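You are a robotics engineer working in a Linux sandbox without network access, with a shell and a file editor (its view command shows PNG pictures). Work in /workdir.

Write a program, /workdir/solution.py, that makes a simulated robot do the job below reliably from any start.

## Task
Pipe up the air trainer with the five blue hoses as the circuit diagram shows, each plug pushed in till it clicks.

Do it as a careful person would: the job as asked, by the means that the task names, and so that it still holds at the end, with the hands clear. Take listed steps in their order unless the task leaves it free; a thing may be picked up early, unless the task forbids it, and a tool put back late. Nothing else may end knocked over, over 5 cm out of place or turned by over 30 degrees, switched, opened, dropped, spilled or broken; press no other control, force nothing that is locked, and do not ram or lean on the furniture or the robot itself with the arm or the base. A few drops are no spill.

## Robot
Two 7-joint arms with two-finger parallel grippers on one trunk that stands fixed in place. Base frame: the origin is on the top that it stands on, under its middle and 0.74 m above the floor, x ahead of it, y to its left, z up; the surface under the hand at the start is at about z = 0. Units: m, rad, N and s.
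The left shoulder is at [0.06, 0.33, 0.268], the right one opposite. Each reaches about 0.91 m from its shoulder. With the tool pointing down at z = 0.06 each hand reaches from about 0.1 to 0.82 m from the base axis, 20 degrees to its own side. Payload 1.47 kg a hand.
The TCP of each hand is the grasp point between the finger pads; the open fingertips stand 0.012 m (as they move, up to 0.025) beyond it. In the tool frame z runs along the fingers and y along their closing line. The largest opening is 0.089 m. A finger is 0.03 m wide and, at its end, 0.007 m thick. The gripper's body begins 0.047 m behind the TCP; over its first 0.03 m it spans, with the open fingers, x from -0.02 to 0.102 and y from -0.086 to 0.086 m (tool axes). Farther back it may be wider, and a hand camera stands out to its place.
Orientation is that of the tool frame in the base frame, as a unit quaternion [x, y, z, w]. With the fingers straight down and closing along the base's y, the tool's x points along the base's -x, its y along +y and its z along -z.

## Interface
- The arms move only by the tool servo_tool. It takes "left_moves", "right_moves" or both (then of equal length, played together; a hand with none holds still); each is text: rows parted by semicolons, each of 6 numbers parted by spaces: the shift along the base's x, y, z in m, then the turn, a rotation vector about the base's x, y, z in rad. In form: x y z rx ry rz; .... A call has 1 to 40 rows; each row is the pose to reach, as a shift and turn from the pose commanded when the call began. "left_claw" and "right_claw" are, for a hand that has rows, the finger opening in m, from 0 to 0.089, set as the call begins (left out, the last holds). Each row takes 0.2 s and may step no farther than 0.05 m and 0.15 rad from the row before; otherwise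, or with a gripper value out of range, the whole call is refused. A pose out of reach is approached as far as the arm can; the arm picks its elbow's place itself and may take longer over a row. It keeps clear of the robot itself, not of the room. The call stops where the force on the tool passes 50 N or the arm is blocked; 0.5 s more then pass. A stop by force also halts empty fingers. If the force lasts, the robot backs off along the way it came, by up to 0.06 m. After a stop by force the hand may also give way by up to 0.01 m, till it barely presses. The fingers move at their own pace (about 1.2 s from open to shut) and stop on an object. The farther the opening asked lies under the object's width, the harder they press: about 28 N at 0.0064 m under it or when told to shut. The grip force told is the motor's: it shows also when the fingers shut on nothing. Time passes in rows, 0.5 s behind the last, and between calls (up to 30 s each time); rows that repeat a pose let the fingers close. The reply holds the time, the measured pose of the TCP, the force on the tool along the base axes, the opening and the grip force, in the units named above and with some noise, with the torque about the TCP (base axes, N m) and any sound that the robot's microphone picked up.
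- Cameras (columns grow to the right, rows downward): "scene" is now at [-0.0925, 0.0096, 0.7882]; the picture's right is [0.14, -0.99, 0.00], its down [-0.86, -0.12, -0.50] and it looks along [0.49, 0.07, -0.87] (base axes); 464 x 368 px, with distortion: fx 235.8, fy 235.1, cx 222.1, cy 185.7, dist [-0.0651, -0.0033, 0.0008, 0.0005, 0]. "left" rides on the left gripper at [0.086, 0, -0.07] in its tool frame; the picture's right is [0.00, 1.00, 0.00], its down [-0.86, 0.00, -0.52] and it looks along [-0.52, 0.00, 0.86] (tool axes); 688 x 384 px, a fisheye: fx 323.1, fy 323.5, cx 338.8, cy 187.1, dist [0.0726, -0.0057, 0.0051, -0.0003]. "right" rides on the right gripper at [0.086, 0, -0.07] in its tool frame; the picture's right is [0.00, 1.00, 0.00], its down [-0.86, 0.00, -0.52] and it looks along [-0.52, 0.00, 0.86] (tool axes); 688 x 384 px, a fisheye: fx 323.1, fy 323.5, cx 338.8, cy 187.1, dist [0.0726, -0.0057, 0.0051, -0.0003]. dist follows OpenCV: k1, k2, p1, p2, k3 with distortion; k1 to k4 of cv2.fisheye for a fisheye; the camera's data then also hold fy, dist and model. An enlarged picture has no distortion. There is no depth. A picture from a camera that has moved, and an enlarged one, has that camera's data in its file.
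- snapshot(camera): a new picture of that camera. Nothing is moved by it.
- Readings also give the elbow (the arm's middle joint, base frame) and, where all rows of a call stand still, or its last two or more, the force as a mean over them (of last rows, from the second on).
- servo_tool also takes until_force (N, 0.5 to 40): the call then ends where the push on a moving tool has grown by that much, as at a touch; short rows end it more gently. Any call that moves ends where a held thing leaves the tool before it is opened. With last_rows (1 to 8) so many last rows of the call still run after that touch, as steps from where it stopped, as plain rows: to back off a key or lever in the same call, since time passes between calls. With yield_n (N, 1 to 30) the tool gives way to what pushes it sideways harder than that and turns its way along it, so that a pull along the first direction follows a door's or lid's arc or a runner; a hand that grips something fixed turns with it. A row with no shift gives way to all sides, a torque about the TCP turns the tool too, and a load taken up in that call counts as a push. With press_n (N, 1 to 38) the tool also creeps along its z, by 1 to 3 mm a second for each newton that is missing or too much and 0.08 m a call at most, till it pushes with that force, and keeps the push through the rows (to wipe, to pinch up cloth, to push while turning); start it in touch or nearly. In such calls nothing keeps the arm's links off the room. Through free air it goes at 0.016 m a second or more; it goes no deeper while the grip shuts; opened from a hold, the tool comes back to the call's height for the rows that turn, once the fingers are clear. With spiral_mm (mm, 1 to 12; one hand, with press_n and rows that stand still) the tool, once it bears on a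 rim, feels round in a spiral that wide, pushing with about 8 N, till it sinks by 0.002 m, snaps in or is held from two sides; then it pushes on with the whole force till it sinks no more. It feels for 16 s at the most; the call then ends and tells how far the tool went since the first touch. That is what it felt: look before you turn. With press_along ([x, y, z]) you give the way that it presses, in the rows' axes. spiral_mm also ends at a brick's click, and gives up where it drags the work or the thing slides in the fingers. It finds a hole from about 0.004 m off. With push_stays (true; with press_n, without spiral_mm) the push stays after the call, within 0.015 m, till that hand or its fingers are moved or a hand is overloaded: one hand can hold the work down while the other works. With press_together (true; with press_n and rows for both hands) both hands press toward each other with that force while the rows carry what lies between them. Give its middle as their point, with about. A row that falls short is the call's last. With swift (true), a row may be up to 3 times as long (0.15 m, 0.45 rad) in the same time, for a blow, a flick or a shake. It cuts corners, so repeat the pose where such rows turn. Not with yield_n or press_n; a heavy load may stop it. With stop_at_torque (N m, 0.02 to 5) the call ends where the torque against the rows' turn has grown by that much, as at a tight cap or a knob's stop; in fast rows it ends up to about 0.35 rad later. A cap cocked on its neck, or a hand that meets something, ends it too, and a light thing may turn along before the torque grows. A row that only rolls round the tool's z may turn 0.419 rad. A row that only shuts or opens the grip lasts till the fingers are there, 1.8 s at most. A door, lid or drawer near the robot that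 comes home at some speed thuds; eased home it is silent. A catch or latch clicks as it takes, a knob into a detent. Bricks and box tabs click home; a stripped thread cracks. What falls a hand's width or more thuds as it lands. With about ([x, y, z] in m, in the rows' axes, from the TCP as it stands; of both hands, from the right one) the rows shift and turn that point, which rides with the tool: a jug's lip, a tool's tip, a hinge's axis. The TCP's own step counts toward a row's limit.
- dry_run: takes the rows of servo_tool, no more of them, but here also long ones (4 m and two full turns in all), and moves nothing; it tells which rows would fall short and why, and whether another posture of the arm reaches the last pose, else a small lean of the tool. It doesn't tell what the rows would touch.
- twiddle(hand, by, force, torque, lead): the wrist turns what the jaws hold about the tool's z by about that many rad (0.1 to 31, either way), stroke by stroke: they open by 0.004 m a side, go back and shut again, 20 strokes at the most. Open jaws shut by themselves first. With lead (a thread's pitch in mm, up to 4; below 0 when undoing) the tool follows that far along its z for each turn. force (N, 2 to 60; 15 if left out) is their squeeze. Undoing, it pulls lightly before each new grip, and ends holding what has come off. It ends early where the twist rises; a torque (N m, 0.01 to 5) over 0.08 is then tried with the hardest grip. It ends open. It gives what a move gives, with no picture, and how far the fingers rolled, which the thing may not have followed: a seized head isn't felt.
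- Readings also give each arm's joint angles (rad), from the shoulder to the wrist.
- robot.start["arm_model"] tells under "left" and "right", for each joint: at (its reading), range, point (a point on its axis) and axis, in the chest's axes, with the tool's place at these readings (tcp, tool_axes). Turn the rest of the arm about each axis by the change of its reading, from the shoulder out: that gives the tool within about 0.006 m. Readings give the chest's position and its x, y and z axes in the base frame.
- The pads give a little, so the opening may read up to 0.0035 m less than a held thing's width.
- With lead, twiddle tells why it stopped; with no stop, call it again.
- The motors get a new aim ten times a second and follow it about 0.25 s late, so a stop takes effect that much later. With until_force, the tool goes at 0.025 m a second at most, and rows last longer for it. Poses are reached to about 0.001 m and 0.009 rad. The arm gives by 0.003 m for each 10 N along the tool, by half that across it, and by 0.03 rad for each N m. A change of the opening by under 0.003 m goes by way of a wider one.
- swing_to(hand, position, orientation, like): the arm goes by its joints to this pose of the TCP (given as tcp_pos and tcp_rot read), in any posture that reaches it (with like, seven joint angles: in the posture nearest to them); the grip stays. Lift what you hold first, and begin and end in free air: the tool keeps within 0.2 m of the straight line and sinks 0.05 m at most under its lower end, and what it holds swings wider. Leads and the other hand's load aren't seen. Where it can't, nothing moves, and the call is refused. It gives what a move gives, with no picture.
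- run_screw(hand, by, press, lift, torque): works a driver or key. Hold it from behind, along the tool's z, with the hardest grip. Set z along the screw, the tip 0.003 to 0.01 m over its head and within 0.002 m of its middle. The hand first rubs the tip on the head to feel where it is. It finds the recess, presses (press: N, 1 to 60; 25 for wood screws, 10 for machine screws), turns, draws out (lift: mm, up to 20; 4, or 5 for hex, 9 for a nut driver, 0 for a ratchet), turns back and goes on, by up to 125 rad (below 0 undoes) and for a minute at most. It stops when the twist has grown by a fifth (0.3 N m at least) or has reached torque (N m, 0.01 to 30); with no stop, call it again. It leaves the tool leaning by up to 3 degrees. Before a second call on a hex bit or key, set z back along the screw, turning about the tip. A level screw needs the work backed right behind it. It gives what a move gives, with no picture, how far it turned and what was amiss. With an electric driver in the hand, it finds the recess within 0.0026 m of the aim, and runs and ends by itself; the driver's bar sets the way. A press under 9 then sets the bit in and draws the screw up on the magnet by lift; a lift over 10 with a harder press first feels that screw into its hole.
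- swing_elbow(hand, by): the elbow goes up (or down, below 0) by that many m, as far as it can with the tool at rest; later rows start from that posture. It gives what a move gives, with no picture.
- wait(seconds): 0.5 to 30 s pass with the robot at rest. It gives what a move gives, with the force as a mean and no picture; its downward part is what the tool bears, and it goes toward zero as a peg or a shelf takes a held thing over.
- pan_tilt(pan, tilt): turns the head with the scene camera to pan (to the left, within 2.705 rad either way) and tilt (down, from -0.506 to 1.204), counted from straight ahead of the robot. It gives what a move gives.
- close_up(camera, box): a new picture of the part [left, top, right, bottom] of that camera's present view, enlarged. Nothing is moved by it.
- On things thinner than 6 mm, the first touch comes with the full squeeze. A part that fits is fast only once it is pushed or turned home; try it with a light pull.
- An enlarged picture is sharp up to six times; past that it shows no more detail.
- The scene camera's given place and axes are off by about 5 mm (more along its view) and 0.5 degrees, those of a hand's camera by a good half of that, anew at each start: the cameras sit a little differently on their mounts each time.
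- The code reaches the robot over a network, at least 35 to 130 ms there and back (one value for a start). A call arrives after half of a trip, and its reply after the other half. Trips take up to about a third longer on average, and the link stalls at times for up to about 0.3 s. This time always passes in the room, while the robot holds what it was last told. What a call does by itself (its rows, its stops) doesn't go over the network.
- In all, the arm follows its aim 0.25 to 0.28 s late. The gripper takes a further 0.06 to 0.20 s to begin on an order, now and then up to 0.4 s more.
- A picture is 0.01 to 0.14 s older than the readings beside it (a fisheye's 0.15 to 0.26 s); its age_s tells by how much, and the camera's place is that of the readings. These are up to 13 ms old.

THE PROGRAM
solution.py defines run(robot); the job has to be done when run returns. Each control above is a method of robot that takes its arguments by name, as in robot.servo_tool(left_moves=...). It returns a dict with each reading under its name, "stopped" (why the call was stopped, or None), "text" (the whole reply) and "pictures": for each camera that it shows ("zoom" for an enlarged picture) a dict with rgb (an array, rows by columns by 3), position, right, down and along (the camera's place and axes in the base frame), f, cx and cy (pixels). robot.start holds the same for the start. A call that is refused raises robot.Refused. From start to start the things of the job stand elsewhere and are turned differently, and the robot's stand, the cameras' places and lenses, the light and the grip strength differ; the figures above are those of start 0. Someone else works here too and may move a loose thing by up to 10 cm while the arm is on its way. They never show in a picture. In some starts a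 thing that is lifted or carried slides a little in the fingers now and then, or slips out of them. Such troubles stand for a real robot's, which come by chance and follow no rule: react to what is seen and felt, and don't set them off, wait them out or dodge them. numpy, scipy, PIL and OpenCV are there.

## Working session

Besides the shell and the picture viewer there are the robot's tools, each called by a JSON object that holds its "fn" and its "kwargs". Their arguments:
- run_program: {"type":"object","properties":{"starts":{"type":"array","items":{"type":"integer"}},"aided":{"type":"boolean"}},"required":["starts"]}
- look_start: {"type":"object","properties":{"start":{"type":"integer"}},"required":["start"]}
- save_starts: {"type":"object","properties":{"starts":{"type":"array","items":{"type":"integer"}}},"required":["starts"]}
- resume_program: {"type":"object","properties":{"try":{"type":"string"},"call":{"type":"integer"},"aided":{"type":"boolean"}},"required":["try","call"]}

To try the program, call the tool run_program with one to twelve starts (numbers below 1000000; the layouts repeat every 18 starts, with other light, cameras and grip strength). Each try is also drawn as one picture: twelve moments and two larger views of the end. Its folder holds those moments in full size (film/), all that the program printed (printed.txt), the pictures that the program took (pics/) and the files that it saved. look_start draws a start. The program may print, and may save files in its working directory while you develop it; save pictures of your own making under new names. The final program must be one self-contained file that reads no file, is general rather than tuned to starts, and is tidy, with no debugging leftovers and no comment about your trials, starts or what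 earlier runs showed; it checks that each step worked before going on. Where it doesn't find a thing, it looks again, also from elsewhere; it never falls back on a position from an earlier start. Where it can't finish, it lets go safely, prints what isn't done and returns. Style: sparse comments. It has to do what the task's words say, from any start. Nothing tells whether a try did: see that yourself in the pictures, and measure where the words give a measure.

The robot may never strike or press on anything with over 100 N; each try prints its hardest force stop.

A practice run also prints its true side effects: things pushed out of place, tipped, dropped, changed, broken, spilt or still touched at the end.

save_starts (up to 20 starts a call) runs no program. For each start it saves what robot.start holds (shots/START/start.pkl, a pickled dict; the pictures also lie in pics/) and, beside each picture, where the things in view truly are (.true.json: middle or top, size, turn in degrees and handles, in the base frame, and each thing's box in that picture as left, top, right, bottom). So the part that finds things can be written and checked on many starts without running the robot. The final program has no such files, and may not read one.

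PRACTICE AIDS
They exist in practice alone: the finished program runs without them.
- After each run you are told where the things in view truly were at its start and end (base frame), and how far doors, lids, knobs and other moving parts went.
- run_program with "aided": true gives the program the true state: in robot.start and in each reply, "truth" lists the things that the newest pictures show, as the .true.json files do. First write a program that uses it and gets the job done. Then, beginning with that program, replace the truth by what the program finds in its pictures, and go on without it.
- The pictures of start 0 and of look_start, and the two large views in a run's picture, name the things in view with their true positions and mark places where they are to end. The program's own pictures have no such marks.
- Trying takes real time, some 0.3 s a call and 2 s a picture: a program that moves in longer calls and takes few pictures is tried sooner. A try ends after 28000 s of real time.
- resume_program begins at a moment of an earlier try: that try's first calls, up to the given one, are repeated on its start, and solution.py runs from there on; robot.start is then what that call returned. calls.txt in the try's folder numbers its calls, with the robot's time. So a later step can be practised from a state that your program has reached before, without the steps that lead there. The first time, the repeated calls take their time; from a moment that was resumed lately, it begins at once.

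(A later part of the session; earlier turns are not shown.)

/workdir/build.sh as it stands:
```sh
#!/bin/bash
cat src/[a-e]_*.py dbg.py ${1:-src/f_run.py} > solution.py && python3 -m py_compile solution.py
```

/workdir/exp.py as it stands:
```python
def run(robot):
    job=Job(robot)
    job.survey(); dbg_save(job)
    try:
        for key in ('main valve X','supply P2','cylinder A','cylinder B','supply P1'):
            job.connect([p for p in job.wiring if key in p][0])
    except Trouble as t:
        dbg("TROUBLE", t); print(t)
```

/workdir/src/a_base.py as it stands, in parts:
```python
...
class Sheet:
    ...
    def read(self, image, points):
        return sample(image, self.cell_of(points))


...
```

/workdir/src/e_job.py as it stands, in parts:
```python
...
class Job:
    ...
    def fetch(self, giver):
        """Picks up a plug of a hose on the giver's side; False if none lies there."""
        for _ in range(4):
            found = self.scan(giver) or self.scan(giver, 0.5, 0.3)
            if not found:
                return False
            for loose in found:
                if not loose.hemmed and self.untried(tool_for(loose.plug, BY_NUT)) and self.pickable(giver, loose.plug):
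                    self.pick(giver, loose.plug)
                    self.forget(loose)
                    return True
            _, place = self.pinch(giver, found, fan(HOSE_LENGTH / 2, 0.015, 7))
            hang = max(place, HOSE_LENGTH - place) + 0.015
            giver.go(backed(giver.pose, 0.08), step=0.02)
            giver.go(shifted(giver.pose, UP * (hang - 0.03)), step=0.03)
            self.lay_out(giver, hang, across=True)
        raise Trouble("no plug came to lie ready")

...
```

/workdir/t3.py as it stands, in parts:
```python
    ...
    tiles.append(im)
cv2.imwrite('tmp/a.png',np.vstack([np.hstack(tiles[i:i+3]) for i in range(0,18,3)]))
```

```bash
cd /workdir && sed -i 's/fan(HOSE_LENGTH \/ 2, 0.015, 7)/fan(HOSE_LENGTH \/ 2, 0.015, 9)/' src/e_job.py && ./build.sh exp.py
```

```text
(no output)
```

{"fn": "run_program", "kwargs": {"starts": [0,1,7], "aided": true}}

```text
start 0: the program ran to its end; ended at 455 s after 245 calls; force stops 0; side effects: ac hose a is still touched; picture: runs/018_start0/film.png
truly, at the start (base frame, m): air hose middle [0.314, 0.615, 0.003]; hose plug middle [0.211, 0.602, 0.006], turned 87.0 degrees; hose plug middle [0.213, 0.638, 0.006], turned -93.0 degrees; air hose middle [0.413, 0.539, 0.003]; hose plug middle [0.309, 0.538, 0.006], turned 81.0 degrees; hose plug middle [0.314, 0.573, 0.006], turned -99.0 degrees; air hose middle [0.345, -0.418, 0.003]; hose plug middle [0.238, -0.42, 0.006], turned 68.0 degrees; hose plug middle [0.252, -0.387, 0.006], turned -112.0 degrees; air hose middle [0.504, -0.419, 0.003]; hose plug middle [0.419, -0.479, 0.006], turned 115.0 degrees; hose plug middle [0.404, -0.446, 0.006], turned -67.0 degrees; air hose middle [0.582, -0.277, 0.003];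 hose plug middle [0.602, -0.175, 0.006], turned -21.0 degrees; hose plug middle [0.635, -0.188, 0.006], turned 159.0 degrees; air trainer middle [0.329, 0.129, 0.029], turned -76.0 degrees
truly, at the end (base frame, m): air hose middle [0.314, 0.615, 0.003]; hose plug middle [0.211, 0.602, 0.006], turned 87.0 degrees; hose plug middle [0.213, 0.638, 0.006], turned -93.0 degrees; air hose middle [0.314, 0.288, 0.373]; hose plug middle [0.332, 0.349, 0.499], turned -99.0 degrees; hose plug middle [0.331, 0.281, 0.187], turned 86.0 degrees; air hose middle [0.205, 0.241, 0.094]; air hose middle [0.267, 0.163, 0.068]; hose plug middle [0.255, 0.116, 0.066], turned 162.0 degrees; air hose middle [0.582, -0.277, 0.003]
truly, parts that move: red air button slides from 0 (shut) to 3 (open) mm: -0 at the start, -0 to -0 on the way, -0 at the end
the left hand has no free way to [0.3 0.4 0.4]

start 1: the program ran to its end; ended at 77 s after 43 calls; force stops 0; side effects: none; picture: runs/018_start1/film.png
truly, at the start (base frame, m): air hose middle [0.349, 0.512, 0.003]; hose plug middle [0.245, 0.52, 0.006], turned 75.0 degrees; hose plug middle [0.254, 0.555, 0.006], turned -105.0 degrees; air hose middle [0.425, 0.447, 0.003]; hose plug middle [0.324, 0.424, 0.006], turned 93.0 degrees; hose plug middle [0.322, 0.461, 0.006], turned -88.0 degrees; air hose middle [0.239, -0.537, 0.007]; hose plug middle [0.135, -0.531, 0.006], turned 72.0 degrees; hose plug middle [0.146, -0.497, 0.006], turned -107.0 degrees; air hose middle [0.303, -0.553, 0.003]; hose plug middle [0.206, -0.514, 0.006], turned 57.0 degrees; hose plug middle [0.225, -0.483, 0.006], turned -123.0 degrees; air hose middle [0.496, -0.352, 0.003]; hose plug middle [0.466, -0.252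, 0.006], turned 7.0 degrees; hose plug middle [0.502, -0.248, 0.006], turned -173.0 degrees; circuit diagram middle [0.553, 0.002, 0.133], turned -92.0 degrees
truly, at the end (base frame, m): air hose middle [0.349, 0.512, 0.003]; hose plug middle [0.245, 0.52, 0.006], turned 75.0 degrees; hose plug middle [0.254, 0.555, 0.006], turned -105.0 degrees; air hose middle [0.425, 0.447, 0.003]; hose plug middle [0.324, 0.424, 0.006], turned 93.0 degrees; hose plug middle [0.322, 0.461, 0.006], turned -88.0 degrees; air hose middle [0.239, -0.537, 0.007]; hose plug middle [0.135, -0.531, 0.006], turned 72.0 degrees; hose plug middle [0.144, -0.501, 0.006], turned -103.0 degrees; air hose middle [0.303, -0.553, 0.003]; hose plug middle [0.206, -0.514, 0.006], turned 58.0 degrees; hose plug middle [0.225, -0.483, 0.006], turned -123.0 degrees; air hose middle [0.496, -0.352, 0.003]; hose plug middle [0.466, -0.252, 0.006], turned 7.0 degrees; hose plug middle [0.502, -0.248, 0.006], turned -173.0 degrees
truly, parts that move: red air button slides from 0 (shut) to 3 (open) mm: -0 at the start, -0 to -0 on the way, -0 at the end
the right fingers shut on 10 mm

start 7: the program ran to its end; ended at 147 s after 75 calls; force stops 0; side effects: none; picture: runs/018_start7/film.png
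truly, at the start (base frame, m): air hose middle [0.221, 0.47, 0.003]; hose plug middle [0.128, 0.518, 0.006], turned 55.0 degrees; hose plug middle [0.15, 0.547, 0.006], turned 52.0 degrees; air hose middle [0.273, 0.466, 0.005]; hose plug middle [0.18, 0.424, 0.006], turned -75.0 degrees; hose plug middle [0.167, 0.455, 0.006], turned 90.0 degrees; air hose middle [0.184, -0.449, 0.003]; hose plug middle [0.08, -0.459, 0.006], turned 86.0 degrees; hose plug middle [0.083, -0.423, 0.006], turned -94.0 degrees; air hose middle [0.185, -0.579, 0.003]; hose plug middle [0.081, -0.584, 0.006], turned 83.0 degrees; hose plug middle [0.085, -0.548, 0.006], turned -97.0 degrees; air hose middle [0.461, -0.398, 0.003]; hose plug middle [0.453, -0.295, 0.006], turned -5.0 degrees; hose plug middle [0.489, -0.298, 0.006], turned 174.0 degrees; circuit diagram middle [0.503, -0.039, 0.133], turned -88.0 degrees
truly, at the end (base frame, m): air hose middle [0.221, 0.47, 0.003]; hose plug middle [0.128, 0.518, 0.006], turned 55.0 degrees; hose plug middle [0.15, 0.547, 0.006], turned 52.0 degrees; air hose middle [0.273, 0.466, 0.005]; hose plug middle [0.18, 0.424, 0.006], turned -75.0 degrees; hose plug middle [0.167, 0.455, 0.006], turned 90.0 degrees; air hose middle [0.184, -0.449, 0.003]; hose plug middle [0.08, -0.459, 0.006], turned 86.0 degrees; hose plug middle [0.083, -0.423, 0.006], turned -94.0 degrees; air hose middle [0.277, 0.123, 0.049]; hose plug middle [0.213, 0.042, 0.066], turned 69.0 degrees; hose plug middle [0.26, 0.273, 0.006], turned -162.0 degrees; air hose middle [0.461, -0.398, 0.003]; hose plug middle [0.453, -0.295, 0.006], turned -5.0 degrees; hose plug middle [0.489, -0.298, 0.006], turned 174.0 degrees; air trainer middle [0.207, 0.008, 0.029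], turned -100.0 degrees
truly, parts that move: red air button slides from 0 (shut) to 3 (open) mm: -0 at the start, -0 to -0 on the way, -0 at the end
the hose's loose end is not in view
```

```bash
cd /workdir; for s in 0 1 7; do echo == $s; cut -c1-260 runs/018_start$s/log.txt; done
```

```text
== 0
#30 survey (10, 8, 9, 10, 8, 8) [0.3288 0.1286] 0.2353 0.2712
#33 scan left 273 (([0.3095 0.5376], 170, 69, 0), ([0.3153 0.5735], 170, 69, 1), ([0.2122 0.6023], 176, 69, 0), ([0.2143 0.6381], 176, 69, 0))
#37 scan right 380 (([0.4048 -0.4463], -153, 69, 1), ([0.4199 -0.4788], -154, 69, 0), ([0.2394 -0.4213], 160, 69, 0), ([0.6334 -0.1895], 68, 70, 0), ([0.2528 -0.3878], 159, 69, 0), ([0.6 -0.1765], 68, 69, 0))
#41 pick right [0.4224 -0.4774] -155.528 False
#44 picked 0.0102 [0.4186 0.1647 0.1]
#45 landing main valve X 1.7 0.0768
#52 held before [2.948 0. 0.149] 0.1085 1.5934 true rel. fit: ([0.4984 0.0176 -0.5689], 60, 59.9535)
#55 taken 0.0102 [-0.1478 0.4075 -0.3296]
#69 held hover [0. -0. 0.] -0. 0 true rel. fit: ([0.9293 -0.2946 -0.485], 0, 0.0716)
#70     servo_tool 131.1 stopped in row 9 (left hand): the force on the tool changed by as much (heard: snap)
#70 pushed main valve X [0. -0.0001 0.0087]
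#71     servo_tool 132.8 stopped in row 5 (left hand): the force on the tool changed by as much ()
#71 insert main valve X True [-0. -0.0001 0.0087] [-0.8 -3. -0.1]
#77 loose end 1 0.2336 0.3753
#81 pick left [0.2724 0.3883] 118.9197 False
#84 picked 0.0121 [-0.5597 -0.0523 -0.3]
#93 held before [1.3392 0. -1.5763] 11.5465 1.4964 true rel. fit: ([0.9326 -0.1864 2.1247], 52, 48.8615)
#96 taken 0.0124 [0.7706 0.1082 -2.5339]
#108 held hover [0. 0. -0.] -0. 0 true rel. fit: ([4.219 -0.2246 -0.7359], 2, 0.3708)
#109     servo_tool 197.2 stopped in row 9 (right hand): the force on the tool changed by as muc (heard: snap)
#109 pushed button valve A [0.0017 0.0006 0.0116]
#110     servo_tool 198.9 stopped in row 5 (right hand): the force on the tool changed by as muc ()
#110 insert button valve A True [0.0013 0.0004 0.0115] [1.1 -0.1 -0.2]
#119 scan left 272 (([0.3092 0.5373], 171, 69, 0), ([0.3149 0.5734], 170, 69, 1), ([0.2137 0.6374], 176, 69, 0), ([0.212 0.6017], 176, 69, 0))
#123 scan right 248 (([0.2524 -0.3883], 159, 69, 0), ([0.2391 -0.422], 160, 69, 0), ([0.633 -0.1905], 68, 69, 0), ([0.5994 -0.1781], 68, 69, 0))
#123 pinch right [0.4153 -0.4073 0.0248] [0. 0. -1.] 0.155
#128 picked 0.0035 [-0.0115 -0.0013 0.]
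#130 lane [0.35 -0.2914 0.] 120. 0.09
#141 scan right 193 (([0.3208 -0.3147], -43, 25, 0), ([0.397 -0.2396], -26, 17, 0), ([0.5998 -0.1775], 68, 69, 0), ([0.6334 -0.1898], 68, 69, 0))
#145 pick right [0.3208 -0.3138] -41.5236 False
#148 picked 0.0103 [0.1034 0.3707 -0.9]
#149 landing button valve P 1.4 0.0764
#156 held before [0.8776 0. -0.7692] -0.892 1.805 true rel. fit: ([-0.0739 0.2679 -0.4433], 61, 60.7714)
#159 taken 0.0103 [-1.1971 0.1438 0.016]
#172 held hover [0. -0. 0.] 0. 0 true rel. fit: ([0.4299 0.6726 1.5607], 0, 0.078)
#173     servo_tool 322.9 stopped in row 9 (left hand): the force on the tool changed by as much (heard: snap)
#173 pushed button valve P [0.0001 0.0006 0.0085]
#174     servo_tool 324.3 stopped in row 4 (left hand): the force on the tool changed by as much ()
#174 insert button valve P True [0.0001 0.0006 0.0084] [-0.7 0.2 0.2]
#180 loose end 1 0.2552 0.0727
#184 pick left [0.3101 0.4061] 84.0405 False
#187 picked 0.0119 [-0.2723 0.5905 -0.4]
#195 held before [0.504 0. -1.4274] -0.1013 1.5971 true rel. fit: ([0.7729 -0.1826 0.3012], 60, 60.3487)
#198 taken 0.0121 [-1.2174 0.2995 -0.9693]
#209 held hover [0. 0. 0.] 0. 0 true rel. fit: ([1.6314 -0.2321 0.8703], 0, 0.1129)
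#210     servo_tool 384.7 stopped in row 9 (right hand): the force on the tool changed by as muc (heard: snap)
#210 pushed supply P2 [-0.0007 0. 0.0095]
#211 insert supply P2 True [-0.0002 0.0003 0.0095] [-2.8 -5. 5.]
#220 scan right 132 (([0.5998 -0.1774], 68, 69, 0), ([0.6332 -0.1901], 68, 69, 0))
#224 scan left 296 (([0.3148 0.5738], 170, 69, 1), ([0.309 0.5377], 172, 69, 0), ([0.2138 0.6385], 176, 69, 0), ([0.212 0.6026], 176, 69, 0))
#228 pick left [0.3084 0.538] 170.2045 False
#231 picked 0.0105 [-0.0358 -0.5399 -0.1]
#232 landing main valve A -1.1 0.08
#239 held before [0.0879 0. -0.1624] -0.2098 1.7333 true rel. fit: ([0.2863 -0.1564 0.3893], 61, 60.5147)
#242 taken 0.0105 [-0.2161 0.2429 0.0209]
#245 TROUBLE the left hand has no free way to [0.3 0.4 0.4]
== 1
#30 survey (10, 8, 9, 10, 6, 10) [0.2223 0.01] -0.3223 0.3038
#33 scan left 302 (([0.3222 0.4617], -177, 69, 0), ([0.324 0.4254], -178, 69, 0), ([0.2451 0.5204], 165, 82, 0), ([0.2543 0.5552], 165, 52, 1))
#37 scan right 401 (([0.2234 -0.5254], -43, 10, 1), ([0.5007 -0.2493], 96, 69, 0), ([0.465 -0.2535], 96, 69, 0), ([0.1465 -0.4978], 163, 82, 0), ([0.2259 -0.484], 149, 69, 0), ([0.1354 -0.5321], 163, 70, 0))
#37 pinch right [0.1701 -0.5072 0.0282] [-0.2907 0.0533 -0.9553] 0.035
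#42 picked 0.0102 [0.9156 0.0854 -0.4997]
#43 TROUBLE the right fingers shut on 10 mm
== 7
#30 survey (10, 7, 9, 10, 6, 10) [0.2068 0.0077] -0.1717 0.2678
#33 scan left 294 (([0.18 0.4257], -166, 82, 0), ([0.1678 0.456], -167, 69, 0), ([0.1292 0.5189], 144, 70, 0), ([0.1509 0.5477], 142, 70, 1))
#37 scan right 395 (([0.0843 -0.4238], 176, 70, 0), ([0.4528 -0.2963], 84, 69, 0), ([0.489 -0.2996], 84, 69, 0), ([0.0816 -0.4602], 177, 70, 0), ([0.0869 -0.5483], 174, 70, 0), ([0.0828 -0.5841], 174, 69, 0))
#41 pick right [0.08 -0.5833] 172.6234 False
#44 picked 0.0103 [-0.2464 -0.241 -0.1]
#45 landing main valve X 1.2 0.0761
#53 held before [-0.6828 0. -0.3114] -0.1469 1.8751 true rel. fit: ([0.3827 -0.361 0.28], 61, 60.4724)
#56 taken 0.0104 [-0.8128 -0.0039 -0.0105]
#67 held hover [0. 0. 0.] -0. 0 true rel. fit: ([-0.172 -0.0657 1.281], 0, 0.0449)
#68     servo_tool 133.2 stopped in row 9 (left hand): the force on the tool changed by as much (heard: snap)
#68 pushed main valve X [-0. -0.0001 0.0086]
#69     servo_tool 134.8 stopped in row 5 (left hand): the force on the tool changed by as much ()
#69 insert main valve X True [0. -0. 0.0086] [2.7 0.1 0.3]
#75 TROUBLE the hose's loose end is not in view
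```

```bash
cd /workdir && ls runs/018_start7/pics/*.png | tail -2; ls runs/018_start0/pics/*.png | tail -42 | xargs -n1 basename | tr '\n' ' '; cat > mont.py <<'E'
import sys,cv2,numpy as np
# mont.py cols width files...
cols,w=int(sys.argv[1]),int(sys.argv[2])
ims=[]
for f in sys.argv[3:]:
    im=cv2.imread(f); im=cv2.resize(im,(w,int(im.shape[0]*w/im.shape[1])),interpolation=cv2.INTER_AREA)
    cv2.putText(im,'/'.join(f.split('/')[1::2]),(4,14),0,0.45,(0,255,255)); ims.append(im)
rows=[]
for i in range(0,len(ims),cols):
    r=ims[i:i+cols]; h=max(x.shape[0] for x in r)
    r=[np.pad(x,((0,h-x.shape[0]),(0,0),(0,0))) for x in r]+[np.zeros((h,w,3),np.uint8)]*(cols-len(r))
    rows.append(np.hstack(r))
cv2.imwrite('tmp/a.png',np.vstack(rows))
E
```

```text
runs/018_start7/pics/085_zoom.png
runs/018_start7/pics/095_left.png
008_scene.png 009_zoom.png 010_scene.png 011_zoom.png 015_zoom.png 019_zoom.png 022_zoom.png 028_zoom.png 032_zoom.png 035_zoom.png 041_left.png 047_right.png 052_zoom.png 063_zoom.png 066_zoom.png 087_zoom.png 097_left.png 102_zoom.png 114_zoom.png 116_zoom.png 134_zoom.png 142_scene.png 143_zoom.png 146_left.png 151_right.png 172_right.png 176_zoom.png 186_zoom.png 188_zoom.png 206_zoom.png 215_left.png 219_zoom.png 229_zoom.png 231_zoom.png 247_zoom.png 254_scene.png 255_zoom.png 258_right.png 262_left.png 267_zoom.png 276_zoom.png 278_zoom.png 
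```

```bash
cd /workdir && python3 mont.py 2 688 runs/018_start7/pics/095_left.png runs/018_start0/pics/172_right.png runs/018_start0/pics/097_left.png runs/018_start0/pics/215_left.png runs/018_start0/pics/255_zoom.png runs/018_start1/pics/047_right.png
```

```text
(no output)
```

View /workdir/tmp/a.png

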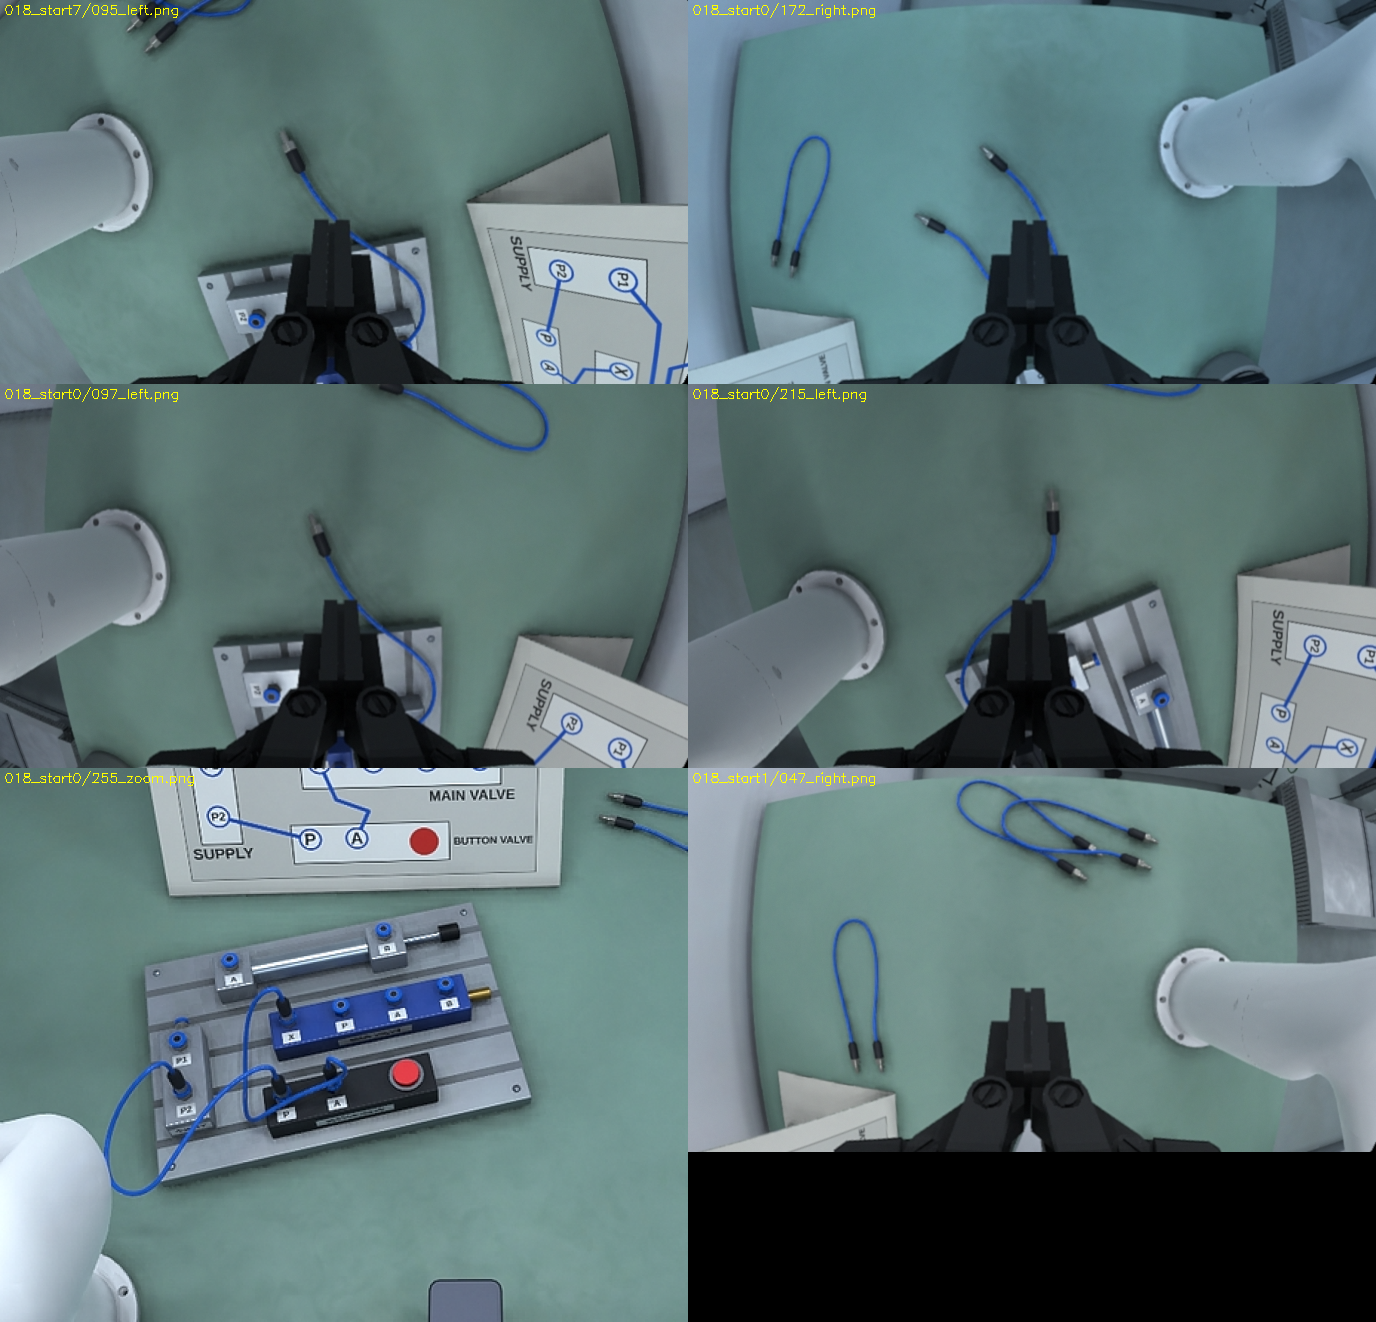

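```bash
cd /workdir && for s in 0 1 7; do ls -l --time-style=full-iso runs/018_start$s runs/018_start$s/pics | awk '{print $7,$9}' | grep -E "solution|log|film.png|survey|000_scene.png|011_zoom.png|035_zoom.png|047_right.png|calls" | cut -c1-8,19-; echo; done; python3 - <<'E'
import re
L=open('/workdir/runs/018_start0/calls.txt').read().split('\n')
for l in L[:3]+L[30:125]: print(l[:70])
E
```

```text
00:00:00 calls.txt
00:00:00 film.png
18:21:26 log.txt
18:06:02 solution.py
18:07:19 survey.pkl
00:00:00 000_scene.png
00:00:00 011_zoom.png
00:00:00 035_zoom.png
00:00:00 047_right.png

00:00:00 calls.txt
00:00:00 film.png
18:07:57 log.txt
18:06:03 solution.py
18:07:15 survey.pkl
00:00:00 000_scene.png
00:00:00 011_zoom.png
00:00:00 035_zoom.png
00:00:00 047_right.png

00:00:00 calls.txt
00:00:00 film.png
18:10:23 log.txt
18:05:59 solution.py
18:07:22 survey.pkl
00:00:00 000_scene.png
00:00:00 047_right.png

1 2.0 s servo_tool
2 4.0 s swing_to
3 5.9 s servo_tool
31 55.3 s swing_to
32 56.4 s wait
33 56.5 s snapshot
34 62.3 s swing_to
35 68.1 s swing_to
36 69.2 s wait
37 69.3 s snapshot
38 72.9 s swing_to
39 74.2 s servo_tool
40 75.3 s wait
41 75.4 s close_up
42 77.2 s servo_tool
43 78.7 s servo_tool
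44 79.9 s servo_tool
45 83.6 s servo_tool
46 87.2 s servo_tool
47 89.6 s swing_to
48 90.9 s servo_tool
49 92.0 s wait
50 92.2 s close_up
51 93.3 s wait
52 93.5 s close_up
53 97.0 s servo_tool
54 99.1 s servo_tool
55 100.9 s servo_tool
56 102.2 s servo_tool
57 103.8 s servo_tool
58 105.1 s servo_tool
59 110.0 s swing_to
60 114.0 s servo_tool
61 115.2 s swing_to
62 118.3 s servo_tool
63 122.1 s servo_tool
64 123.6 s servo_tool
65 124.8 s servo_tool
66 126.1 s servo_tool
67 127.4 s servo_tool
68 128.5 s wait
69 128.6 s close_up
70 131.1 s servo_tool
71 132.8 s servo_tool
72 134.1 s servo_tool
73 138.7 s servo_tool
74 139.8 s servo_tool
75 143.7 s swing_to
76 144.9 s wait
77 145.0 s snapshot
78 147.1 s swing_to
79 148.4 s servo_tool
80 149.5 s wait
81 149.6 s close_up
82 151.4 s servo_tool
83 152.9 s servo_tool
84 154.3 s servo_tool
85 156.4 s servo_tool
86 158.8 s servo_tool
87 160.1 s swing_to
88 162.5 s swing_to
89 163.8 s servo_tool
90 164.9 s wait
91 165.0 s close_up
92 166.2 s wait
93 166.3 s close_up
94 170.4 s servo_tool
95 172.4 s servo_tool
96 173.9 s servo_tool
97 175.3 s servo_tool
98 176.4 s servo_tool
99 177.9 s servo_tool
100 182.2 s swing_to
101 183.6 s swing_to
102 187.6 s servo_tool
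103 189.7 s servo_tool
104 190.9 s servo_tool
105 192.2 s servo_tool
106 193.5 s servo_tool
107 194.6 s wait
108 194.7 s close_up
109 197.2 s servo_tool
110 198.9 s servo_tool
111 200.1 s servo_tool
112 204.8 s servo_tool
113 205.8 s servo_tool
114 209.7 s swing_to
115 209.8 s snapshot
116 210.0 s close_up
117 215.0 s swing_to
118 216.1 s wait
119 216.2 s snapshot
120 222.2 s swing_to
121 227.9 s swing_to
122 229.0 s wait
123 229.2 s snapshot
124 233.0 s swing_to
125 234.3 s servo_tool
```

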